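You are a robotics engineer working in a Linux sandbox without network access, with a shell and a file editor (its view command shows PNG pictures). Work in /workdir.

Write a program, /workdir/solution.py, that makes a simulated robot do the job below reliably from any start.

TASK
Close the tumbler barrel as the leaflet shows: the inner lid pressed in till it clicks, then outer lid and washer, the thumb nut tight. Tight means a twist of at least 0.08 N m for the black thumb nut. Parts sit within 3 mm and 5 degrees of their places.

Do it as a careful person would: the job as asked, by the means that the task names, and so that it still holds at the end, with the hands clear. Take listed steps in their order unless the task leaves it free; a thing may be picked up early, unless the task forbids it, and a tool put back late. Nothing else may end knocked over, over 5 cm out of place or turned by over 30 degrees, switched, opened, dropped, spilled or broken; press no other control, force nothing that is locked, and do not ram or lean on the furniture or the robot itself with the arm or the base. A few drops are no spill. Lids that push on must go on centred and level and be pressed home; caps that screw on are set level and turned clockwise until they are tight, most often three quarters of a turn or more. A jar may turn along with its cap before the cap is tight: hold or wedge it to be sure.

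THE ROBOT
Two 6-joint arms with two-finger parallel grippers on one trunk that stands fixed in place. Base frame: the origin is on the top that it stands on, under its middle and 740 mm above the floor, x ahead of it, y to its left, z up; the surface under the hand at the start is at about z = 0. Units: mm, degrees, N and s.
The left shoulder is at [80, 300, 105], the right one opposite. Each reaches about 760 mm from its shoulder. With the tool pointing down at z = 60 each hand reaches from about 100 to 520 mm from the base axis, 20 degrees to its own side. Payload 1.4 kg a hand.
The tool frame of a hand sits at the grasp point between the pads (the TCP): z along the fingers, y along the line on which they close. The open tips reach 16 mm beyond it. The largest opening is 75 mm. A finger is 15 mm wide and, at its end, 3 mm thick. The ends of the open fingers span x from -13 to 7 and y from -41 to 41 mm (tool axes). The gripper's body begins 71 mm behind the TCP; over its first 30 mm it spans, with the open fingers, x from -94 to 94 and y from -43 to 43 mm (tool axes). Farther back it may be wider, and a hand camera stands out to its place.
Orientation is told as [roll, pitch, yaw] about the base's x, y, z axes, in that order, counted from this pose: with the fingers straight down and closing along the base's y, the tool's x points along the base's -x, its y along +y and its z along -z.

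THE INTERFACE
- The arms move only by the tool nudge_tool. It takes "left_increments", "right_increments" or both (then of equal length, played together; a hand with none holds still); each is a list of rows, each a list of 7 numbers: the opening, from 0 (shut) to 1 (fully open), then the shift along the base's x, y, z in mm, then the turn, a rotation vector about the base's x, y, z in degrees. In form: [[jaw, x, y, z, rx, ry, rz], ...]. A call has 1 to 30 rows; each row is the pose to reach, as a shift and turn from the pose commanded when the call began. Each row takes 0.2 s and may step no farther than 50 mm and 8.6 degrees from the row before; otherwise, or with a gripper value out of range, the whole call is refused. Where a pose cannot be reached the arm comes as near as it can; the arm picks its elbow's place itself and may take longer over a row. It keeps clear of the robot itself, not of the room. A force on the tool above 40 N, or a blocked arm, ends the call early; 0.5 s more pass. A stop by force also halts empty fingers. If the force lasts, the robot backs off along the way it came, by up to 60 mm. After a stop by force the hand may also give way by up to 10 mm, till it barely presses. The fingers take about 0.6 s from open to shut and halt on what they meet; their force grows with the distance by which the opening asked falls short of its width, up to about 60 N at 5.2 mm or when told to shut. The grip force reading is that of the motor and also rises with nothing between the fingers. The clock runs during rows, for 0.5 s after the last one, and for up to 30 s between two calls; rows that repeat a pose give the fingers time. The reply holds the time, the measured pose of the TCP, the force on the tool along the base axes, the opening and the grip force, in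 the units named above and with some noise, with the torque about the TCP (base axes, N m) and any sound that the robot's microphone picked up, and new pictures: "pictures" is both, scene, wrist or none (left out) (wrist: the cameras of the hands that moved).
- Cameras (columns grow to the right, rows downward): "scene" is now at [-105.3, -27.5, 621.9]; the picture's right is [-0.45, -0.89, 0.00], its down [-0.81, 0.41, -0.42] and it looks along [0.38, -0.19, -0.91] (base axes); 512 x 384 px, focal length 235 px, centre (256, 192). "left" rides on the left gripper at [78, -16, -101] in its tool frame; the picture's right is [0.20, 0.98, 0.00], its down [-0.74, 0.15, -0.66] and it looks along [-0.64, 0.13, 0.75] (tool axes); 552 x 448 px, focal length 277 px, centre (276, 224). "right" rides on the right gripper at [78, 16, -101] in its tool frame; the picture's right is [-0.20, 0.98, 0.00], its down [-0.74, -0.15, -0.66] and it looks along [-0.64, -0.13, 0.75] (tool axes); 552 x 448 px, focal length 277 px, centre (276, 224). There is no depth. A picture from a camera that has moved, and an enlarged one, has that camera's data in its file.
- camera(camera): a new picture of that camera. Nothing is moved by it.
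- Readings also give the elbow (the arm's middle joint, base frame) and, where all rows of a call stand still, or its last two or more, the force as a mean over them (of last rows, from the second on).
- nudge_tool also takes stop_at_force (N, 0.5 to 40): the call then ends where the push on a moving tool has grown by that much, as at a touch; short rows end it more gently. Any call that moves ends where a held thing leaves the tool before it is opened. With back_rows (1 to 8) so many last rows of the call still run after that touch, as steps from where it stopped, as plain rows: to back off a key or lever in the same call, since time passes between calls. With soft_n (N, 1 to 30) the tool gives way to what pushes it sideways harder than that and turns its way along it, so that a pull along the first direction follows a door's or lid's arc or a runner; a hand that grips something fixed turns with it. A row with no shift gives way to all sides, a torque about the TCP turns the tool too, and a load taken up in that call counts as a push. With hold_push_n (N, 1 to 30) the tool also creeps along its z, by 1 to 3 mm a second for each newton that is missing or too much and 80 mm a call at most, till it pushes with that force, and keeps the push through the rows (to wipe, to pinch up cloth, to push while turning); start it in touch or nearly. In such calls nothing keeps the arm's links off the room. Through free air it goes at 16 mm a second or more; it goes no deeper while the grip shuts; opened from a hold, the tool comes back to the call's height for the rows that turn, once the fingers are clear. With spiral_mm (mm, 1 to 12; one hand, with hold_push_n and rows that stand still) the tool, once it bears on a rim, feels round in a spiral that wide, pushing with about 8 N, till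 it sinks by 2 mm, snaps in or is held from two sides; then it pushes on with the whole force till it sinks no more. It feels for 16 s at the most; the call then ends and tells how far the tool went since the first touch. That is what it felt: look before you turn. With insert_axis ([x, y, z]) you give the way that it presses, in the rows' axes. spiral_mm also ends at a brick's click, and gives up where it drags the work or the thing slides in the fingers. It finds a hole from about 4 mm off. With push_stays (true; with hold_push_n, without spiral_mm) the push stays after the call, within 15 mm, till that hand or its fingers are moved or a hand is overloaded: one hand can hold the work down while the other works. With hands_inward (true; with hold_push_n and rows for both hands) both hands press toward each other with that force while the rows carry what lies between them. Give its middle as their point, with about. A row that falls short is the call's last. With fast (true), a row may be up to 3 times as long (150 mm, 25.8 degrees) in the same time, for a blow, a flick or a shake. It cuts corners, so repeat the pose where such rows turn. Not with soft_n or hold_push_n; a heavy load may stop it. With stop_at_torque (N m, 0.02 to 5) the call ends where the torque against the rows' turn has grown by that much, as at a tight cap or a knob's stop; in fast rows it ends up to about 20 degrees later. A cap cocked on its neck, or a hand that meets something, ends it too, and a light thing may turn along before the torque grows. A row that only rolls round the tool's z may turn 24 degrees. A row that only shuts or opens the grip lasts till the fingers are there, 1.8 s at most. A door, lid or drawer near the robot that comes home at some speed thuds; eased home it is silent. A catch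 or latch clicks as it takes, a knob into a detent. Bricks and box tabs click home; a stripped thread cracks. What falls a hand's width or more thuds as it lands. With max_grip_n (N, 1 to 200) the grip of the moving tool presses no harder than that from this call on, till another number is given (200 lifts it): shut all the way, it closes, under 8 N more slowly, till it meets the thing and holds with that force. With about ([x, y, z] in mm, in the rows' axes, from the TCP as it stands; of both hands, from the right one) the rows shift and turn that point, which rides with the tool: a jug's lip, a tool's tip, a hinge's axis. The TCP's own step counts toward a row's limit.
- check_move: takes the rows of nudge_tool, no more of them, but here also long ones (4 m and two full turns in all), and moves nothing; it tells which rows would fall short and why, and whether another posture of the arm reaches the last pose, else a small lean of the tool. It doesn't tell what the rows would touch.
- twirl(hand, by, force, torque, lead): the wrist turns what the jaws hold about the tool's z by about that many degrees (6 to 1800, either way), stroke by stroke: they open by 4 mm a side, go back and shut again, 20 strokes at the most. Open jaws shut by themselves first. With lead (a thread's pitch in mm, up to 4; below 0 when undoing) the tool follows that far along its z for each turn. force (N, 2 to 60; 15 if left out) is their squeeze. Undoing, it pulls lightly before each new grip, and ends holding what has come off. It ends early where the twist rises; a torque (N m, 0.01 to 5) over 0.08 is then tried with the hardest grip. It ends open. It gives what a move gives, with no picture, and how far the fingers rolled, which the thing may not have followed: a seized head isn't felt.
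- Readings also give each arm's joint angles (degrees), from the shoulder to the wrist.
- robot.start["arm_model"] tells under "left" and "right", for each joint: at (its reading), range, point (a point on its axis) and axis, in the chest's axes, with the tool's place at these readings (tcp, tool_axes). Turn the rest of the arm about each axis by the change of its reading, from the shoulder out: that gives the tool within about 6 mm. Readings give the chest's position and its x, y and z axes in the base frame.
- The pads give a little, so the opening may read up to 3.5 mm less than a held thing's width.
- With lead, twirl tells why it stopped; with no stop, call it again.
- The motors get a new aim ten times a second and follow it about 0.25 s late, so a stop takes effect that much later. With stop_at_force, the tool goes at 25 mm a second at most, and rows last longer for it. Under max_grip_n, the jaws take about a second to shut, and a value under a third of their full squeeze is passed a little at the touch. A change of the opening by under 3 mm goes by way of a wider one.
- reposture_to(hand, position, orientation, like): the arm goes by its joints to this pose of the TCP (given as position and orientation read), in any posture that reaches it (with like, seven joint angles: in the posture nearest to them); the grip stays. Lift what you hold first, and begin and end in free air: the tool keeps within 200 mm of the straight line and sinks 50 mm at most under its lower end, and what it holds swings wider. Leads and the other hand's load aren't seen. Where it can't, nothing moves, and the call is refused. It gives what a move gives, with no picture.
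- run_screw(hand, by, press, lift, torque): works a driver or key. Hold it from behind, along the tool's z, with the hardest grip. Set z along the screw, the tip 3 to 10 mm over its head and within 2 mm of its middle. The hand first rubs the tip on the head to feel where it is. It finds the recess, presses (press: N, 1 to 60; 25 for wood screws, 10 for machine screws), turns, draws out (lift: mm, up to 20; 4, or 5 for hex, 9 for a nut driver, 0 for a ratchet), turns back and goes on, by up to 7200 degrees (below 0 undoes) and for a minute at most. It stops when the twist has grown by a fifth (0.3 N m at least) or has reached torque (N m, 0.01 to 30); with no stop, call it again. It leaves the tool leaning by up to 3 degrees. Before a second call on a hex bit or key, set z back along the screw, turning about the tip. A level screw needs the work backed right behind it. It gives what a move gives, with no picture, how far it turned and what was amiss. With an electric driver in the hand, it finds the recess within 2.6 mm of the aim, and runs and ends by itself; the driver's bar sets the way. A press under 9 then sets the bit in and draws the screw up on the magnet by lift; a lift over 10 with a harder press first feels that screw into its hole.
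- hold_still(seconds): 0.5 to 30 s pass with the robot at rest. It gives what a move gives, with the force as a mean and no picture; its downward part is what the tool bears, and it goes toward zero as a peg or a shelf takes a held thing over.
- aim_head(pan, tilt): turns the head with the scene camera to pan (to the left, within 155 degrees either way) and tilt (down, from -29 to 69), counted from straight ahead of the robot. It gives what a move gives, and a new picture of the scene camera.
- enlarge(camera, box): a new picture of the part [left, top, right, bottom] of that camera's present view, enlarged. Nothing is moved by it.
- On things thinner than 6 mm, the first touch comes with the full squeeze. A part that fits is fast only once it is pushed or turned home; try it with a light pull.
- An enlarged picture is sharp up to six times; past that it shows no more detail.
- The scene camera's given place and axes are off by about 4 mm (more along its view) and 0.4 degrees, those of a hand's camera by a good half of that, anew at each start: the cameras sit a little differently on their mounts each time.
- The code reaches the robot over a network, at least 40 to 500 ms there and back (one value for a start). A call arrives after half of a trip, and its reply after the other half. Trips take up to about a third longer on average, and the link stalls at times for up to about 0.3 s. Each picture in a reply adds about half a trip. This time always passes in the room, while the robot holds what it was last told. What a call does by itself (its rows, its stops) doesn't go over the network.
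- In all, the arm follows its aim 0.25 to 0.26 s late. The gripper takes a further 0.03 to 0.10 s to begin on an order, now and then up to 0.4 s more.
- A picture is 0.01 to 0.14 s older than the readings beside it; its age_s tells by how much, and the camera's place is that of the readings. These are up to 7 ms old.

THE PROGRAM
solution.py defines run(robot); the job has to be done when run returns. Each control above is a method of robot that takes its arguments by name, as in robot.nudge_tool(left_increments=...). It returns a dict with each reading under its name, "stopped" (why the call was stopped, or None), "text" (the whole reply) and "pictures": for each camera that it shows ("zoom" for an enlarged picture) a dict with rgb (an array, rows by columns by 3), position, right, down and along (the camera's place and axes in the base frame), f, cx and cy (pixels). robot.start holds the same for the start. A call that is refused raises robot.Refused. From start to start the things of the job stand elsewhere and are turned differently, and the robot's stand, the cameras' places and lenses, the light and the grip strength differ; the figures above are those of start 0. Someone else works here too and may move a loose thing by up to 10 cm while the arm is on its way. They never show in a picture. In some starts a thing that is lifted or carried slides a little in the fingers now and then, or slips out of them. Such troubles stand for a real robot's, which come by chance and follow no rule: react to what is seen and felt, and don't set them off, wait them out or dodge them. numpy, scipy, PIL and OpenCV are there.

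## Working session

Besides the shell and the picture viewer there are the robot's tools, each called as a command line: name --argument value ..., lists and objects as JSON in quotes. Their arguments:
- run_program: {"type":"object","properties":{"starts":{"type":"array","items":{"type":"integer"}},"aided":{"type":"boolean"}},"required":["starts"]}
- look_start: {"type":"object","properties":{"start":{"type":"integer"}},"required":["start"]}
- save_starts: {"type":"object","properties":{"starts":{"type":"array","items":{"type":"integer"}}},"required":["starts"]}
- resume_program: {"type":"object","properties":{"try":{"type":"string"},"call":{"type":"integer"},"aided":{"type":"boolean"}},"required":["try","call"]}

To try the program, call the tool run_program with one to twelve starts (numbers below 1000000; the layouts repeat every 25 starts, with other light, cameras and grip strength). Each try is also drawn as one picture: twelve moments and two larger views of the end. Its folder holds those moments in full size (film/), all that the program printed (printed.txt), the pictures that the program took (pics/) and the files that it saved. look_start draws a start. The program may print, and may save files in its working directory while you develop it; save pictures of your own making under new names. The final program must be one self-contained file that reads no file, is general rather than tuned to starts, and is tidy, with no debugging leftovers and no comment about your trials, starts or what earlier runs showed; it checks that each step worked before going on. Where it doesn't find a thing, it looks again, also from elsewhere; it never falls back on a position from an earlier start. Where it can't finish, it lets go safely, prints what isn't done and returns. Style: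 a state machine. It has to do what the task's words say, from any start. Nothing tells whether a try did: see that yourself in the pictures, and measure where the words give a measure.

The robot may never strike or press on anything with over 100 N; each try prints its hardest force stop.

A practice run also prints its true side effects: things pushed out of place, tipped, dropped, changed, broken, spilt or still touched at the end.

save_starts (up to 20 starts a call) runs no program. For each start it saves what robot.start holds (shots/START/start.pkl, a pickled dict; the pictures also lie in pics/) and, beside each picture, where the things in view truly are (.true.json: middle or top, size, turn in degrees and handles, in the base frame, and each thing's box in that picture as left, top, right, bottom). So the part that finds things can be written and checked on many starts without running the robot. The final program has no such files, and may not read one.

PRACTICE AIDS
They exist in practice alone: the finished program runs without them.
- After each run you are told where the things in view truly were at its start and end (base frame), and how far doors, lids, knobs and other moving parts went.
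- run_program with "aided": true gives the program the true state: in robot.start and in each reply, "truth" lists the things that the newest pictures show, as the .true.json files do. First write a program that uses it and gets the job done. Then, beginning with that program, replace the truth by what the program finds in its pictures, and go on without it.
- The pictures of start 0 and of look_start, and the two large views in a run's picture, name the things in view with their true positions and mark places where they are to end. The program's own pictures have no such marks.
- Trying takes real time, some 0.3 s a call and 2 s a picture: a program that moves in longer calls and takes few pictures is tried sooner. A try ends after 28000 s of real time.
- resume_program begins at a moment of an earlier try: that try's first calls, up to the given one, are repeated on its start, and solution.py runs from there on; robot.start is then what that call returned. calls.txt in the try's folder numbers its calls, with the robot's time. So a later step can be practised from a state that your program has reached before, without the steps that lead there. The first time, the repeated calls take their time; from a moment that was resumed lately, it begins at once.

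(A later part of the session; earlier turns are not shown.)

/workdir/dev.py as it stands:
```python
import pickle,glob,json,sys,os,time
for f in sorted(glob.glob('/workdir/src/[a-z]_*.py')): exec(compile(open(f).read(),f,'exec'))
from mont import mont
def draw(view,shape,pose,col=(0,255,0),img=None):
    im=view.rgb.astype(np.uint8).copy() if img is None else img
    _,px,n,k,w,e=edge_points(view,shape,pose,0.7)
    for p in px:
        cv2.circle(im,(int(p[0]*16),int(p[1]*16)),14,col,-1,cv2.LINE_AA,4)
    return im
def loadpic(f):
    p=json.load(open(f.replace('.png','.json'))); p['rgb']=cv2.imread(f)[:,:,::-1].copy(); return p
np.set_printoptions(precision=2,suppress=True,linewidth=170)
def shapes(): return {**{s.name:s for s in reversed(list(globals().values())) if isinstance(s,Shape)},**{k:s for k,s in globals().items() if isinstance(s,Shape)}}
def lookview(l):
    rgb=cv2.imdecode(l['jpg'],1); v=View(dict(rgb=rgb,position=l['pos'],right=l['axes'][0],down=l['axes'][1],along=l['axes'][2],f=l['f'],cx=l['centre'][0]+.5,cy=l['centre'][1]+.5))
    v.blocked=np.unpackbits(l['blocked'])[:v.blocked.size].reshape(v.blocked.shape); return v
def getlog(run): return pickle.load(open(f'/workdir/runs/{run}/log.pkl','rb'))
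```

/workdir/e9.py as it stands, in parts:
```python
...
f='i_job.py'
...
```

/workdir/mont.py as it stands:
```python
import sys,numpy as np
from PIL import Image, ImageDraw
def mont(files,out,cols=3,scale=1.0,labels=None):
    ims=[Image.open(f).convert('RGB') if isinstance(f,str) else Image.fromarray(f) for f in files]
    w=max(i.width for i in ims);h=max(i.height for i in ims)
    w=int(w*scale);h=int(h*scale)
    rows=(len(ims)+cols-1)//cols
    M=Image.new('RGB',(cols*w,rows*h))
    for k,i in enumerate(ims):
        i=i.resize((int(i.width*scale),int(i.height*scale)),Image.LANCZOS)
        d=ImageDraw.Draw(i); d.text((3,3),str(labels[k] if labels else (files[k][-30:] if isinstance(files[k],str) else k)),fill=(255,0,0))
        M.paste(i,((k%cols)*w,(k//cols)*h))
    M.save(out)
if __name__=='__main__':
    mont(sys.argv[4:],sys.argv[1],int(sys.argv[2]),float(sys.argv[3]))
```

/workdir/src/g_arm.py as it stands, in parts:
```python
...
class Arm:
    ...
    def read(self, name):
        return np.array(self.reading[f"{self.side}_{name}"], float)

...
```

run_program --starts '[212,213,214,215,216,217,218,219,220,221,222,223]' --aided false

```text
start 212: the program ran to its end; ended at 588 s after 343 calls; force stops 0; side effects: none; picture: runs/036_start212/film.png
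truly, at the start (base frame, mm): tumbler barrel middle [184.0, -131.0, 40.0], turned -53.0 degrees; outer lid middle [403.0, -383.0, 17.0], turned -87.0 degrees; inner lid middle [276.0, -242.0, 31.0], turned 138.0 degrees; black thumb nut middle [319.0, -134.0, 7.0], turned -4.0 degrees; lid board middle [294.0, -315.0, 9.0], turned -42.0 degrees; tumbler barrel leaflet middle [374.0, 8.0, 133.0], turned -47.0 degrees; purple display cloth middle [769.0, -435.0, 16.0], its own corners [[742.0, -444.0, 1.0], [823.0, -519.0, 1.0], [773.0, -512.0, 3.0], [800.0, -359.0, 1.0]], 31% lying open; yellow dusting cloth middle [654.0, -635.0, 21.0], its own corners [[682.0, -577.0, 1.0], [717.0, -674.0, 1.0], [644.0, -680.0, 1.0], [579.0, -561.0, 1.0]], 22% lying open
truly, at the end (base frame, mm): tumbler barrel middle [183.0, -132.0, 40.0], turned -53.0 degrees; outer lid middle [183.0, -133.0, 84.0], turned -14.0 degrees; inner lid middle [183.0, -132.0, 90.0], turned 173.0 degrees; black thumb nut middle [183.0, -132.0, 102.0], turned 119.0 degrees; lid board middle [294.0, -315.0, 9.0], turned -42.0 degrees; tumbler barrel leaflet middle [374.0, 8.0, 133.0], turned -47.0 degrees
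The barrel is closed.

start 213: the program ran to its end; ended at 1418 s after 826 calls; force stops 0; side effects: none; picture: runs/036_start213/film.png
truly, at the start (base frame, mm): tumbler barrel middle [9.0, -151.0, 40.0], turned 121.0 degrees; outer lid middle [337.0, -244.0, 19.0], turned -123.0 degrees; brass washer middle [192.0, -243.0, 18.0], turned 147.0 degrees; inner lid middle [231.0, -132.0, 31.0], turned 94.0 degrees; black thumb nut middle [63.0, 54.0, 7.0], turned 65.0 degrees; lid board middle [264.0, -224.0, 9.0], turned -33.0 degrees; tumbler barrel leaflet middle [338.0, 63.0, 133.0], turned -50.0 degrees; purple display cloth middle [698.0, -364.0, 16.0], its own corners [[671.0, -373.0, 1.0], [752.0, -449.0, 1.0], [702.0, -441.0, 3.0], [729.0, -288.0, 1.0]], 31% lying open; yellow dusting cloth middle [584.0, -564.0, 21.0], its own corners [[612.0, -506.0, 1.0], [646.0, -603.0, 1.0], [573.0, -609.0, 1.0], [508.0, -490.0, 1.0]], 22% lying open
truly, at the end (base frame, mm): tumbler barrel middle [12.0, -153.0, 40.0], turned 122.0 degrees; outer lid middle [12.0, -153.0, 84.0], turned 26.0 degrees; inner lid middle [12.0, -153.0, 90.0], turned -161.0 degrees; black thumb nut middle [12.0, -153.0, 102.0], turned 125.0 degrees; lid board middle [264.0, -224.0, 9.0], turned -33.0 degrees; tumbler barrel leaflet middle [338.0, 63.0, 133.0], turned -50.0 degrees
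Trouble: the right arm was held up
Trouble: the thumb nut cannot be brought to the barrel
Trouble: the thumb nut cannot be brought to the barrel
Trouble: the thumb nut cannot be brought to the barrel
Trouble: the nut does not get tight
The barrel is closed.

start 214: the program ran to its end; ended at 595 s after 344 calls; force stops 0; side effects: none; picture: runs/036_start214/film.png
truly, at the start (base frame, mm): tumbler barrel middle [89.0, -88.0, 40.0], turned -73.0 degrees; outer lid middle [404.0, -337.0, 19.0], turned -27.0 degrees; inner lid middle [304.0, -214.0, 31.0], turned -75.0 degrees; black thumb nut middle [321.0, -400.0, 16.0], turned 101.0 degrees; lid board middle [300.0, -305.0, 9.0], turned -41.0 degrees; tumbler barrel leaflet middle [379.0, -25.0, 133.0], turned -46.0 degrees; purple display cloth middle [769.0, -435.0, 16.0], its own corners [[742.0, -444.0, 1.0], [823.0, -519.0, 1.0], [773.0, -512.0, 3.0], [800.0, -359.0, 1.0]], 31% lying open; yellow dusting cloth middle [654.0, -635.0, 21.0], its own corners [[682.0, -577.0, 1.0], [717.0, -674.0, 1.0], [644.0, -680.0, 1.0], [579.0, -561.0, 1.0]], 22% lying open
truly, at the end (base frame, mm): tumbler barrel middle [91.0, -86.0, 40.0], turned -67.0 degrees; outer lid middle [91.0, -86.0, 84.0], turned 62.0 degrees; inner lid middle [91.0, -86.0, 90.0], turned -26.0 degrees; black thumb nut middle [91.0, -86.0, 102.0], turned -169.0 degrees; lid board middle [300.0, -305.0, 9.0], turned -41.0 degrees; tumbler barrel leaflet middle [379.0, -25.0, 133.0], turned -46.0 degrees
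The barrel is closed.

start 215: the program ran to its end; ended at 731 s after 438 calls; force stops 0; side effects: none; picture: runs/036_start215/film.png
truly, at the start (base frame, mm): tumbler barrel middle [90.0, -127.0, 40.0], turned 68.0 degrees; outer lid middle [346.0, -302.0, 19.0], turned 73.0 degrees; inner lid middle [253.0, -178.0, 31.0], turned 24.0 degrees; black thumb nut middle [389.0, -455.0, 7.0], turned -126.0 degrees; lid board middle [303.0, -270.0, 9.0], turned -53.0 degrees; tumbler barrel leaflet middle [372.0, -14.0, 133.0], turned -46.0 degrees; purple display cloth middle [769.0, -435.0, 16.0], its own corners [[742.0, -444.0, 1.0], [823.0, -519.0, 1.0], [773.0, -512.0, 3.0], [800.0, -359.0, 1.0]], 31% lying open; yellow dusting cloth middle [654.0, -635.0, 21.0], its own corners [[682.0, -577.0, 1.0], [717.0, -674.0, 1.0], [644.0, -680.0, 1.0], [579.0, -561.0, 1.0]], 22% lying open
truly, at the end (base frame, mm): tumbler barrel middle [91.0, -129.0, 40.0], turned 70.0 degrees; outer lid middle [91.0, -128.0, 84.0], turned 151.0 degrees; inner lid middle [91.0, -129.0, 90.0], turned 67.0 degrees; black thumb nut middle [91.0, -129.0, 102.0], turned -33.0 degrees; lid board middle [303.0, -270.0, 9.0], turned -53.0 degrees; tumbler barrel leaflet middle [372.0, -14.0, 133.0], turned -46.0 degrees
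Trouble: the right arm was stopped: stopped in row 4 (right hand): the held thing left the tool; the commanded pose is now the measured one
The barrel is closed.

start 216: the program ran to its end; ended at 1042 s after 688 calls; force stops 0; side effects: none; picture: runs/036_start216/film.png
truly, at the start (base frame, mm): tumbler barrel middle [214.0, 184.0, 40.0], turned 67.0 degrees; outer lid middle [209.0, -234.0, 15.0], turned 97.0 degrees; brass washer middle [132.0, -49.0, 18.0], turned 92.0 degrees; inner lid middle [71.0, 116.0, 22.0], turned 41.0 degrees; black thumb nut middle [278.0, 59.0, 7.0], turned 1.0 degrees; purple display cloth middle [386.0, -501.0, 16.0], its own corners [[361.0, -488.0, 1.0], [365.0, -599.0, 1.0], [334.0, -558.0, 3.0], [462.0, -469.0, 1.0]], 31% lying open; tumbler barrel leaflet middle [419.0, 59.0, 133.0], turned -87.0 degrees; lid board middle [188.0, -97.0, 9.0], turned -88.0 degrees; yellow dusting cloth middle [163.0, -562.0, 21.0], its own corners [[224.0, -541.0, 1.0], [181.0, -633.0, 1.0], [125.0, -586.0, 1.0], [163.0, -456.0, 1.0]], 22% lying open
truly, at the end (base frame, mm): tumbler barrel middle [213.0, 185.0, 40.0], turned 66.0 degrees; outer lid middle [213.0, 185.0, 84.0], turned -179.0 degrees; inner lid middle [213.0, 185.0, 90.0], turned 46.0 degrees; black thumb nut middle [213.0, 185.0, 102.0], turned 92.0 degrees; purple display cloth middle [386.0, -501.0, 16.0], its own corners [[361.0, -488.0, 1.0], [365.0, -599.0, 1.0], [334.0, -558.0, 3.0], [462.0, -469.0, 1.0]], 31% lying open; yellow dusting cloth middle [163.0, -562.0, 21.0], its own corners [[224.0, -541.0, 1.0], [181.0, -633.0, 1.0], [125.0, -586.0, 1.0], [163.0, -456.0, 1.0]], 22% lying open; lid board middle [188.0, -96.0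, 9.0], turned -88.0 degrees; tumbler barrel leaflet middle [419.0, 59.0, 133.0], turned -87.0 degrees
Trouble: the outer lid is not in the hand as it should be
Trouble: the left arm was held up
The barrel is closed.

start 217: the program ran to its end; ended at 778 s after 517 calls; force stops 0; side effects: none; picture: runs/036_start217/film.png
truly, at the start (base frame, mm): tumbler barrel middle [179.0, 223.0, 40.0], turned -180.0 degrees; outer lid middle [153.0, -125.0, 19.0], turned -134.0 degrees; brass washer middle [109.0, -20.0, 18.0], turned 90.0 degrees; inner lid middle [271.0, 17.0, 30.0], turned 178.0 degrees; black thumb nut middle [289.0, -56.0, 7.0], turned -152.0 degrees; purple display cloth middle [386.0, -501.0, 16.0], its own corners [[361.0, -488.0, 1.0], [365.0, -599.0, 1.0], [334.0, -558.0, 3.0], [462.0, -469.0, 1.0]], 31% lying open; tumbler barrel leaflet middle [443.0, 93.0, 133.0], turned -83.0 degrees; lid board middle [164.0, -70.0, 9.0], turned -90.0 degrees; yellow dusting cloth middle [163.0, -562.0, 21.0], its own corners [[224.0, -541.0, 1.0], [181.0, -633.0, 1.0], [125.0, -586.0, 1.0], [163.0, -456.0, 1.0]], 22% lying open
truly, at the end (base frame, mm): tumbler barrel middle [178.0, 220.0, 40.0], turned -178.0 degrees; outer lid middle [177.0, 220.0, 84.0], turned -73.0 degrees; inner lid middle [178.0, 220.0, 90.0], turned -147.0 degrees; black thumb nut middle [178.0, 220.0, 102.0], turned -111.0 degrees; purple display cloth middle [386.0, -501.0, 16.0], its own corners [[361.0, -488.0, 1.0], [365.0, -599.0, 1.0], [334.0, -558.0, 3.0], [462.0, -469.0, 1.0]], 31% lying open; yellow dusting cloth middle [163.0, -562.0, 21.0], its own corners [[224.0, -541.0, 1.0], [181.0, -633.0, 1.0], [125.0, -586.0, 1.0], [163.0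, -456.0, 1.0]], 22% lying open; tumbler barrel leaflet middle [443.0, 93.0, 133.0], turned -83.0 degrees; lid board middle [164.0, -70.0, 9.0], turned -90.0 degrees
Trouble: the left arm was held up
The barrel is closed.

start 218: the program ran to its end; ended at 560 s after 320 calls; force stops 0; side effects: none; picture: runs/036_start218/film.png
truly, at the start (base frame, mm): tumbler barrel middle [196.0, -90.0, 40.0], turned -173.0 degrees; outer lid middle [436.0, -370.0, 15.0], turned 178.0 degrees; brass washer middle [225.0, -305.0, 18.0], turned 128.0 degrees; inner lid middle [265.0, -232.0, 31.0], turned 93.0 degrees; black thumb nut middle [24.0, -127.0, 7.0], turned 163.0 degrees; lid board middle [299.0, -311.0, 9.0], turned -52.0 degrees; tumbler barrel leaflet middle [382.0, 19.0, 133.0], turned -47.0 degrees; purple display cloth middle [769.0, -435.0, 16.0], its own corners [[742.0, -444.0, 1.0], [823.0, -519.0, 1.0], [773.0, -512.0, 3.0], [800.0, -359.0, 1.0]], 31% lying open; yellow dusting cloth middle [654.0, -635.0, 21.0], its own corners [[682.0, -577.0, 1.0], [717.0, -674.0, 1.0], [644.0, -680.0, 1.0], [579.0, -561.0, 1.0]], 22% lying open
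truly, at the end (base frame, mm): tumbler barrel middle [195.0, -93.0, 40.0], turned -172.0 degrees; outer lid middle [194.0, -93.0, 84.0], turned -122.0 degrees; inner lid middle [195.0, -93.0, 90.0], turned 130.0 degrees; black thumb nut middle [195.0, -93.0, 102.0], turned 9.0 degrees; lid board middle [299.0, -311.0, 9.0], turned -52.0 degrees; tumbler barrel leaflet middle [382.0, 19.0, 133.0], turned -47.0 degrees
The barrel is closed.

start 219: the program ran to its end; ended at 710 s after 442 calls; force stops 0; side effects: none; picture: runs/036_start219/film.png
truly, at the start (base frame, mm): tumbler barrel middle [280.0, -95.0, 40.0], turned -170.0 degrees; outer lid middle [599.0, -127.0, 19.0], turned 94.0 degrees; brass washer middle [448.0, -210.0, 18.0], turned -172.0 degrees; inner lid middle [487.0, -119.0, 31.0], turned 22.0 degrees; black thumb nut middle [217.0, -192.0, 7.0], turned -110.0 degrees; tumbler barrel leaflet middle [339.0, 135.0, 133.0], turned 12.0 degrees; lid board middle [490.0, -149.0, 9.0], turned 8.0 degrees
truly, at the end (base frame, mm): tumbler barrel middle [281.0, -96.0, 40.0], turned -169.0 degrees; outer lid middle [281.0, -96.0, 84.0], turned 114.0 degrees; brass washer middle [281.0, -96.0, 94.0], turned -152.0 degrees; inner lid middle [281.0, -96.0, 90.0], turned 33.0 degrees; black thumb nut middle [281.0, -96.0, 102.0], turned 3.0 degrees; tumbler barrel leaflet middle [339.0, 135.0, 133.0], turned 12.0 degrees; lid board middle [490.0, -149.0, 9.0], turned 8.0 degrees
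Trouble: the right arm was stopped: stopped in row 6 (right hand): the held thing left the tool; the commanded pose is now the measured one
The barrel is closed.

start 220: the program ran to its end; ended at 609 s after 387 calls; force stops 0; side effects: none; picture: runs/036_start220/film.png
truly, at the start (base frame, mm): tumbler barrel middle [194.0, 238.0, 40.0], turned 19.0 degrees; outer lid middle [185.0, -139.0, 19.0], turned 169.0 degrees; brass washer middle [122.0, -33.0, 18.0], turned 95.0 degrees; inner lid middle [216.0, 29.0, 31.0], turned 39.0 degrees; black thumb nut middle [71.0, 89.0, 7.0], turned -74.0 degrees; purple display cloth middle [386.0, -501.0, 16.0], its own corners [[361.0, -488.0, 1.0], [365.0, -599.0, 1.0], [334.0, -558.0, 3.0], [462.0, -469.0, 1.0]], 31% lying open; tumbler barrel leaflet middle [444.0, 85.0, 133.0], turned -91.0 degrees; lid board middle [181.0, -79.0, 9.0], turned -85.0 degrees; yellow dusting cloth middle [163.0, -562.0, 21.0], its own corners [[224.0, -541.0, 1.0], [181.0, -633.0, 1.0], [125.0, -586.0, 1.0], [163.0, -456.0, 1.0]], 22% lying open
truly, at the end (base frame, mm): tumbler barrel middle [195.0, 235.0, 40.0], turned 22.0 degrees; outer lid middle [194.0, 235.0, 84.0], turned -29.0 degrees; inner lid middle [195.0, 235.0, 90.0], turned 68.0 degrees; black thumb nut middle [195.0, 235.0, 102.0], turned -88.0 degrees; purple display cloth middle [386.0, -501.0, 16.0], its own corners [[361.0, -488.0, 1.0], [365.0, -599.0, 1.0], [334.0, -558.0, 3.0], [462.0, -469.0, 1.0]], 31% lying open; tumbler barrel leaflet middle [444.0, 85.0, 133.0], turned -91.0 degrees; yellow dusting cloth middle [163.0, -562.0, 21.0], its own corners [[224.0, -541.0, 1.0], [181.0, -633.0, 1.0], [125.0, -586.0, 1.0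], [163.0, -456.0, 1.0]], 22% lying open; lid board middle [181.0, -79.0, 9.0], turned -85.0 degrees
The barrel is closed.

start 221: the program ran to its end; ended at 669 s after 401 calls; force stops 0; side effects: none; picture: runs/036_start221/film.png
truly, at the start (base frame, mm): tumbler barrel middle [245.0, -227.0, 40.0], turned -165.0 degrees; outer lid middle [568.0, -103.0, 19.0], turned -14.0 degrees; brass washer middle [414.0, -198.0, 18.0], turned 175.0 degrees; inner lid middle [358.0, -128.0, 31.0], turned -9.0 degrees; black thumb nut middle [480.0, -289.0, 7.0], turned -130.0 degrees; lid board middle [469.0, -147.0, 9.0], turned -5.0 degrees; tumbler barrel leaflet middle [319.0, 96.0, 133.0], turned 2.0 degrees
truly, at the end (base frame, mm): tumbler barrel middle [246.0, -228.0, 40.0], turned -164.0 degrees; outer lid middle [245.0, -228.0, 84.0], turned -34.0 degrees; inner lid middle [246.0, -228.0, 90.0], turned -28.0 degrees; black thumb nut middle [246.0, -228.0, 102.0], turned -118.0 degrees; tumbler barrel leaflet middle [319.0, 96.0, 133.0], turned 2.0 degrees; lid board middle [469.0, -147.0, 9.0], turned -5.0 degrees
The barrel is closed.

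start 222: the program ran to its end; ended at 618 s after 373 calls; force stops 0; side effects: none; picture: runs/036_start222/film.png
truly, at the start (base frame, mm): tumbler barrel middle [179.0, -205.0, 40.0], turned -130.0 degrees; outer lid middle [601.0, -117.0, 19.0], turned -157.0 degrees; brass washer middle [428.0, -204.0, 18.0], turned 173.0 degrees; inner lid middle [316.0, -158.0, 22.0], turned -80.0 degrees; black thumb nut middle [555.0, -272.0, 11.0], turned -139.0 degrees; lid board middle [484.0, -155.0, 9.0], turned -7.0 degrees; tumbler barrel leaflet middle [313.0, 115.0, 133.0], turned -2.0 degrees
truly, at the end (base frame, mm): tumbler barrel middle [179.0, -206.0, 40.0], turned -129.0 degrees; outer lid middle [179.0, -206.0, 84.0], turned -166.0 degrees; inner lid middle [179.0, -206.0, 90.0], turned -73.0 degrees; black thumb nut middle [179.0, -206.0, 102.0], turned 2.0 degrees; tumbler barrel leaflet middle [313.0, 115.0, 133.0], turned -2.0 degrees; lid board middle [484.0, -155.0, 9.0], turned -7.0 degrees
The barrel is closed.

start 223: the program ran to its end; ended at 742 s after 429 calls; force stops 0; side effects: none; picture: runs/036_start223/film.png
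truly, at the start (base frame, mm): tumbler barrel middle [198.0, 161.0, 40.0], turned -134.0 degrees; outer lid middle [201.0, -186.0, 19.0], turned -177.0 degrees; brass washer middle [108.0, -38.0, 18.0], turned 91.0 degrees; inner lid middle [204.0, 14.0, 31.0], turned 107.0 degrees; black thumb nut middle [124.0, 37.0, 9.0], turned 130.0 degrees; tumbler barrel leaflet middle [402.0, 94.0, 133.0], turned -94.0 degrees; purple display cloth middle [386.0, -501.0, 16.0], its own corners [[361.0, -488.0, 1.0], [365.0, -599.0, 1.0], [334.0, -558.0, 3.0], [462.0, -469.0, 1.0]], 31% lying open; lid board middle [165.0, -87.0, 9.0], turned -89.0 degrees; yellow dusting cloth middle [163.0, -562.0, 21.0], its own corners [[224.0, -541.0, 1.0], [181.0, -633.0, 1.0], [125.0, -586.0, 1.0], [163.0, -456.0, 1.0]], 22% lying open
truly, at the end (base frame, mm): tumbler barrel middle [198.0, 160.0, 40.0], turned -130.0 degrees; outer lid middle [197.0, 160.0, 84.0], turned -102.0 degrees; inner lid middle [198.0, 160.0, 90.0], turned 120.0 degrees; black thumb nut middle [198.0, 160.0, 102.0], turned 170.0 degrees; tumbler barrel leaflet middle [402.0, 94.0, 133.0], turned -94.0 degrees; purple display cloth middle [386.0, -501.0, 16.0], its own corners [[361.0, -488.0, 1.0], [365.0, -599.0, 1.0], [334.0, -558.0, 3.0], [462.0, -469.0, 1.0]], 31% lying open; yellow dusting cloth middle [163.0, -562.0, 21.0], its own corners [[224.0, -541.0, 1.0], [181.0, -633.0, 1.0], [125.0, -586.0, 1.0], [163.0, -456.0, 1.0]], 22% lying open; lid board middle [165.0, -87.0, 9.0], turned -89.0 degrees
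The barrel is closed.
```

View /workdir/runs/036_start213/film.png

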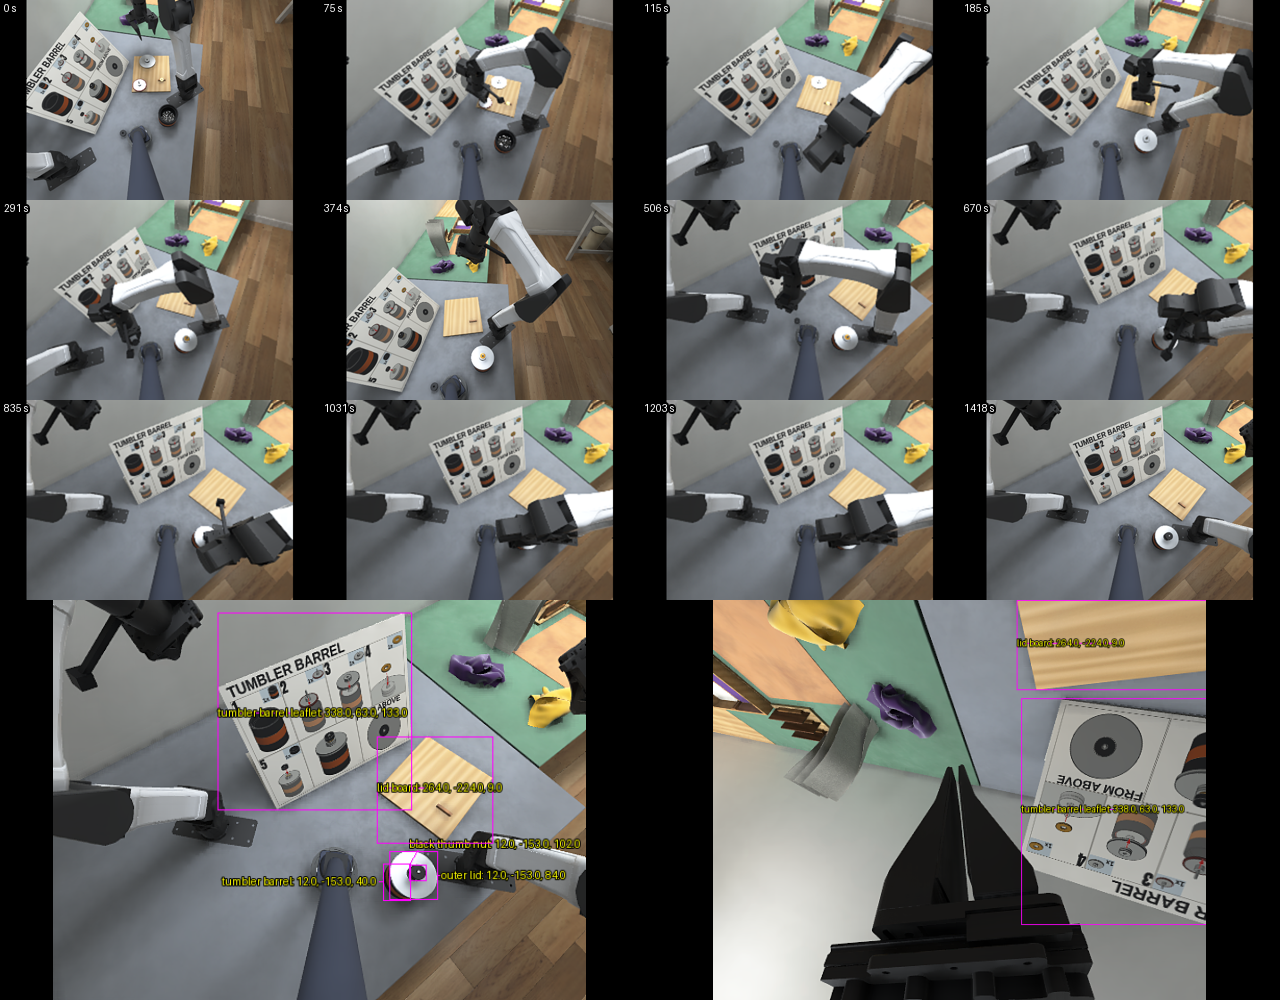

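```bash
cd /workdir; cp solution.py good_036.py; cp -r src src_036; python3 - <<'EOF'
import re,itertools
for r in ('213','215','216','217','219'):
    print(r)
    L=[l.split() for l in open(f'runs/036_start{r}/calls.txt')]
    s=''
    for k,g in itertools.groupby(L,key=lambda l:l[3]):
        g=list(g); s+=f"{g[0][0]}:{k[0]}{len(g)} "
    print(s[:1500])
    import glob
    print(' '.join(f.split('/')[-1][:5] for f in sorted(glob.glob(f'runs/036_start{r}/pics/*.png')))[:900])
EOF
```

```text
213
1:n4 5:a1 6:e4 10:n1 11:e1 12:n1 13:e1 14:n1 15:e1 16:n1 17:e1 18:n2 20:e1 21:n1 22:e1 23:n9 32:e1 33:n1 34:e2 36:n1 37:e2 39:n11 50:e1 51:n6 57:e2 59:n2 61:e1 62:n2 64:e1 65:n8 73:e1 74:n1 75:e2 77:n1 78:e2 80:n13 93:e1 94:n3 97:e2 99:n2 101:e1 102:n1 103:e1 104:n5 109:e1 110:n1 111:e2 113:n1 114:e3 117:n16 133:e1 134:n3 137:e2 139:n2 141:e1 142:n2 144:e1 145:n11 156:e1 157:n1 158:e2 160:n1 161:e3 164:n6 170:e1 171:n16 187:e1 188:n4 192:a1 193:e4 197:n2 199:e1 200:n2 202:e1 203:n2 205:e1 206:n4 210:a1 211:e7 218:a1 219:e7 226:a1 227:e7 234:n1 235:c1 236:e3 239:n2 241:c1 242:e3 245:n1 246:c1 247:e3 250:n2 252:c1 253:e3 256:n1 257:c1 258:n1 259:c1 260:n1 261:c1 262:e2 264:n2 266:a1 267:e7 274:a1 275:e7 282:a1 283:e7 290:n1 291:c1 292:e3 295:n2 297:c1 298:e3 301:n1 302:c1 303:e3 306:n1 307:c1 308:e3 311:n1 312:c1 313:n1 314:c1 315:e3 318:n1 319:c1 320:e3 323:n3 326:c1 327:e3 330:n1 331:c1 332:e3 335:n1 336:c1 337:e1 338:n4 342:e1 343:n3 346:e1 347:n1 348:e1 349:n11 360:e1 361:n2 363:e2 365:n1 366:e3 369:n10 379:e1 380:n4 384:e1 385:n9 394:e1 395:n7 402:e1 403:n8 411:e1 412:n11 423:e1 424:n8 432:e1 433:n10 443:e1 444:n7 451:e1 452:n7 459:e1 460:n10 470:e1 471:n7 478:e1 479:n13 492:e1 493:n8 501:e1 502:n11 513:e1 514:n10 524:e1 525:n11 536:e1 537:n13 550:e1 551:n11 562:e1 563:n9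 572:e1 573:n7 580:e1 581:n7 588:e1 589:n7 596:e1 597:n7 604:e1 605:n7 612:e1 613:n8 621:e1 622:n7 629:e1 630:n7 637:e1 638:n8 646:e1 647:n7 654:e1 655:n7 662:e1 663:n7 670:e1 671:n7 678:e1 679:n7 686:e1 6
000_l 000_r 000_s 006_s 007_z 008_z 009_z 010_z 013_z 015_z 018_z 021_z 025_z 027_z 039_z 042_z 043_z 045_z 047_z 061_z 070_z 071_z 075_z 078_z 088_z 092_z 093_z 095_z 096_z 112_z 117_z 118_z 122_z 124_z 131_z 133_z 134_z 136_z 137_z 138_z 157_z 162_z 163_z 167_z 170_z 183_z 185_z 186_z 189_z 190_z 191_z 199_z 217_z 223_s 224_z 225_z 226_z 227_z 230_z 233_z 237_z 242_s 243_z 244_z 245_z 246_z 247_z 248_z 249_z 250_s 251_z 252_z 253_z 254_z 255_z 256_z 257_z 258_s 259_z 260_z 261_z 262_z 263_z 264_z 265_z 267_r 268_z 269_z 270_z 274_r 275_z 276_z 277_z 279_r 280_z 281_z 282_z 285_r 286_z 288_z 289_z 291_r 293_r 295_r 296_z 297_z 301_s 302_z 303_z 304_z 305_z 306_z 307_z 308_z 309_s 310_z 311_z 312_z 313_z 314_z 315_z 316_z 317_s 318_z 319_z 320_z 321_z 322_z 323_z 324_z 326_r 327_z 328_z 329_z 333_r 334_z 335_z 336_z 338_r 339_z 340_z 341_z 343_r 344_z 345_z 346_z 348_r 351_r 352_z 353_z 
215
1:n4 5:a1 6:e4 10:n1 11:e1 12:n1 13:e1 14:n1 15:e1 16:n1 17:e1 18:n2 20:e1 21:n1 22:e1 23:n6 29:e1 30:n1 31:e2 33:n1 34:e2 36:n15 51:e1 52:n6 58:e2 60:n2 62:e1 63:n2 65:e1 66:n16 82:e5 87:n2 89:a1 90:e7 97:n2 99:e1 100:n1 101:e1 102:n9 111:e1 112:n1 113:e2 115:n1 116:e2 118:n10 128:e1 129:n3 132:e2 134:n2 136:e1 137:n1 138:e1 139:n6 145:e1 146:n1 147:e2 149:n1 150:e3 153:n14 167:e1 168:n3 171:e2 173:n2 175:e1 176:n1 177:e1 178:n6 184:e1 185:n1 186:e2 188:n1 189:e3 192:n17 209:e1 210:n17 227:e1 228:n17 245:e1 246:n13 259:e1 260:n4 264:e1 265:n9 274:e1 275:n15 290:e1 291:n8 299:e1 300:n7 307:e1 308:n13 321:e1 322:n12 334:e1 335:n15 350:e1 351:n9 360:e1 361:n10 371:e1 372:n8 380:e1 381:n14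 395:e1 396:n15 411:e1 412:n13 425:e1 426:n9 435:e2 437:n2 
000_l 000_r 000_s 006_s 007_z 008_z 009_z 010_z 013_z 015_z 018_z 021_z 025_z 027_z 036_z 039_z 040_z 042_z 043_z 063_z 072_z 073_z 077_z 080_z 100_z 101_z 102_z 103_z 105_z 109_s 110_z 111_z 112_z 113_z 114_z 115_z 117_z 120_z 123_z 134_z 136_z 137_z 140_z 141_z 153_z 157_z 158_z 162_z 164_z 171_z 174_z 175_z 177_z 178_z 179_z 195_z 199_z 200_z 204_z 206_z 214_z 216_z 217_z 219_z 220_z 221_z 241_z 260_z 279_z 294_z 299_z 310_z 328_z 337_z 346_z 361_z 375_z 392_z 403_z 415_z 424_z 440_z 457_z 471_z 482_z 483_z
216
1:n4 5:a1 6:e4 10:n1 11:e1 12:n1 13:e2 15:n1 16:e1 17:n1 18:e1 19:n2 21:e1 22:n1 23:e1 24:n6 30:e1 31:n1 32:e2 34:n1 35:e2 37:n21 58:e1 59:n6 65:e2 67:n3 70:e1 71:n1 72:e1 73:n1 74:e1 75:n1 76:e1 77:n2 79:e1 80:n1 81:e1 82:n14 96:e5 101:n2 103:a1 104:e7 111:n2 113:e1 114:n2 116:e1 117:n7 124:e1 125:n1 126:e1 127:n16 143:e1 144:n1 145:e1 146:n12 158:e1 159:n1 160:e2 162:n1 163:e2 165:n11 176:e1 177:n17 194:e1 195:n10 205:e1 206:n12 218:e1 219:n11 230:e1 231:n13 244:e1 245:n3 248:e2 250:n2 252:e1 253:n1 254:e1 255:n6 261:e1 262:n1 263:e2 265:n1 266:e3 269:n14 283:e1 284:n18 302:e1 303:n22 325:e1 326:n2 328:e1 329:n7 336:e1 337:n1 338:e2 340:n1 341:e3 344:n17 361:e1 362:n10 372:e1 373:n10 383:e1 384:n17 401:e1 402:n15 417:e1 418:n16 434:e1 435:n4 439:e2 441:n2 443:e1 444:n1 445:e1 446:n13 459:e1 460:n1 461:e2 463:n1 464:e3 467:n19 486:e1 487:n13 500:e1 501:n16 517:e1 518:n4 522:e1 523:n8 531:e1 532:n12 544:e1 545:n15 560:e1 561:n15 576:e1 577:n14 591:e1 592:n8 600:e1 601:n13 614:e1 615:n12 627:e1 628:n10 638:e1 639:n10 649:e1 650:n9 659:e1 660:n11 671:e1 672:n13 685:e2 687:n2 
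000_l 000_r 000_s 006_s 007_z 008_z 009_z 010_z 013_z 015_z 016_z 019_z 022_z 026_z 028_z 037_z 039_z 040_z 043_z 044_z 070_z 078_z 079_z 084_z 087_z 089_z 092_z 095_z 098_z 115_z 116_z 117_z 118_z 119_z 124_s 125_z 126_z 127_z 128_z 129_z 130_z 131_z 135_z 139_z 147_z 150_z 169_z 171_z 185_z 188_z 189_z 191_z 192_z 205_z 224_z 236_z 250_z 262_z 277_z 281_z 282_z 286_z 288_z 295_z 297_z 298_z 300_z 301_z 302_z 318_z 338_z 362_z 365_z 374_z 376_z 377_z 379_z 380_z 381_z 400_z 411_z 423_z 441_z 458_z 475_z 481_z 482_z 485_z 487_z 501_z 504_z 505_z 507_z 508_z 509_z 529_z 544_z 561_z 567_z 576_z 590_z 606_z 623_z 639_z 648_z 663_z 676_z 688_z 699_z 710_z 722_z 737_z 738_z
217
1:n4 5:a1 6:e5 11:n1 12:e1 13:n1 14:e1 15:n1 16:e1 17:n1 18:e1 19:n2 21:e1 22:n1 23:e1 24:n12 36:e1 37:n1 38:e2 40:n1 41:e2 43:n9 52:e1 53:n6 59:e2 61:n2 63:e1 64:n2 66:e1 67:n14 81:e1 82:n2 84:e1 85:n16 101:e1 102:n1 103:e2 105:n1 106:e2 108:n12 120:e1 121:n16 137:e1 138:n16 154:e1 155:n8 163:e1 164:n16 180:e1 181:n14 195:e1 196:n3 199:e2 201:n2 203:e1 204:n1 205:e1 206:n12 218:e1 219:n1 220:e2 222:n1 223:e3 226:n19 245:e1 246:n3 249:e2 251:n2 253:e1 254:n2 256:e1 257:n15 272:e1 273:n1 274:e2 276:n1 277:e3 280:n17 297:e1 298:n18 316:e1 317:n16 333:e1 334:n17 351:e1 352:n5 357:e1 358:n10 368:e1 369:n10 379:e1 380:n15 395:e1 396:n7 403:e1 404:n8 412:e1 413:n15 428:e1 429:n10 439:e1 440:n12 452:e1 453:n12 465:e1 466:n7 473:e1 474:n8 482:e1 483:n9 492:e1 493:n10 503:e1 504:n10 514:e2 516:n2 
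000_l 000_r 000_s 006_s 007_z 008_z 009_z 010_z 011_z 015_z 017_z 020_z 022_z 027_z 029_z 045_z 047_z 048_z 051_z 052_z 064_z 072_z 073_z 077_z 080_z 097_z 101_z 120_z 122_z 123_z 126_z 127_z 141_z 160_z 179_z 188_z 207_z 223_z 227_z 228_z 232_z 234_z 248_z 250_z 251_z 253_z 254_z 255_z 277_z 281_z 282_z 285_z 288_z 306_z 308_z 309_z 311_z 312_z 313_z 332_z 352_z 370_z 389_z 395_z 407_z 419_z 436_z 445_z 454_z 471_z 483_z 497_z 510_z 519_z 529_z 539_z 551_z 562_z 563_z
219
1:n4 5:a1 6:e8 14:n1 15:e1 16:n1 17:e1 18:n1 19:e2 21:n1 22:e1 23:n2 25:e1 26:n1 27:e1 28:n10 38:e5 43:n2 45:a1 46:e5 51:n2 53:e1 54:n2 56:e1 57:n10 67:e1 68:n1 69:e2 71:n1 72:e2 74:n18 92:e1 93:n5 98:e2 100:n2 102:e1 103:n1 104:e1 105:n19 124:e1 125:n1 126:e1 127:n12 139:e1 140:n1 141:e1 142:n9 151:e1 152:n1 153:e2 155:n1 156:e2 158:n12 170:e1 171:n3 174:e2 176:n2 178:e1 179:n1 180:e1 181:n16 197:e1 198:n1 199:e2 201:n1 202:e3 205:n13 218:e1 219:n3 222:e2 224:n2 226:e1 227:n2 229:e1 230:n1 231:e1 232:n6 238:e1 239:n1 240:e2 242:n1 243:e3 246:n18 264:e1 265:n4 269:e1 270:n15 285:e1 286:n7 293:e1 294:n7 301:e1 302:n10 312:e1 313:n13 326:e1 327:n15 342:e1 343:n13 356:e1 357:n15 372:e1 373:n15 388:e1 389:n8 397:e1 398:n8 406:e1 407:n10 417:e1 418:n10 428:e1 429:n10 439:e2 441:n2 
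000_l 000_r 000_s 006_s 007_z 008_z 009_z 010_z 011_z 012_z 014_z 016_z 018_z 021_z 024_z 025_z 027_z 031_z 033_z 047_z 048_z 049_z 051_z 052_z 057_s 058_z 059_z 060_z 061_z 062_z 066_z 070_z 084_z 086_z 087_z 090_z 091_z 112_z 119_z 120_z 123_z 126_z 149_z 152_z 166_z 168_z 179_z 181_z 182_z 185_z 186_z 200_z 204_z 205_z 208_z 210_z 229_z 231_z 232_z 234_z 235_z 236_z 251_z 255_z 256_z 260_z 263_z 265_z 272_z 275_z 276_z 278_z 279_z 280_z 300_z 305_z 323_z 331_z 340_z 352_z 367_z 384_z 399_z 416_z 433_z 443_z 452_z 464_z 475_z 487_z 488_z
```

```bash
cd /workdir && python3 - <<'EOF'
exec(open('dev.py').read())
from PIL import Image
def L(r,n): return cv2.resize(np.array(Image.open(glob.glob(f'runs/036_start{r}/pics/{n}_*.png')[0]).convert('RGB')),(512,400))
S=[(215,'080'),(215,'100'),(215,'103'),(215,'120'),(215,'123'),(219,'033'),(219,'047'),(219,'051'),(219,'066'),(219,'070'),
   (216,'098'),(216,'115'),(216,'135'),(216,'338'),(216,'362'),(217,'080'),(217,'097'),(217,'101'),(217,'120'),(213,'191'),(213,'199'),(213,'217'),(213,'185'),(213,'170'),(213,'183')]
mont([L(*s) for s in S],'v/a.png',5,0.6,[f'{a}:{b}' for a,b in S])
ims=[];lab=[]
for r in range(212,224):
    f=sorted(glob.glob(f'runs/036_start{r}/pics/*.png'))[-2]; ims.append(cv2.resize(np.array(Image.open(f).convert('RGB')),(512,400))); lab.append(str(r))
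mont(ims,'v/b.png',4,0.75,lab)
EOF
```

```text
(no output)
```

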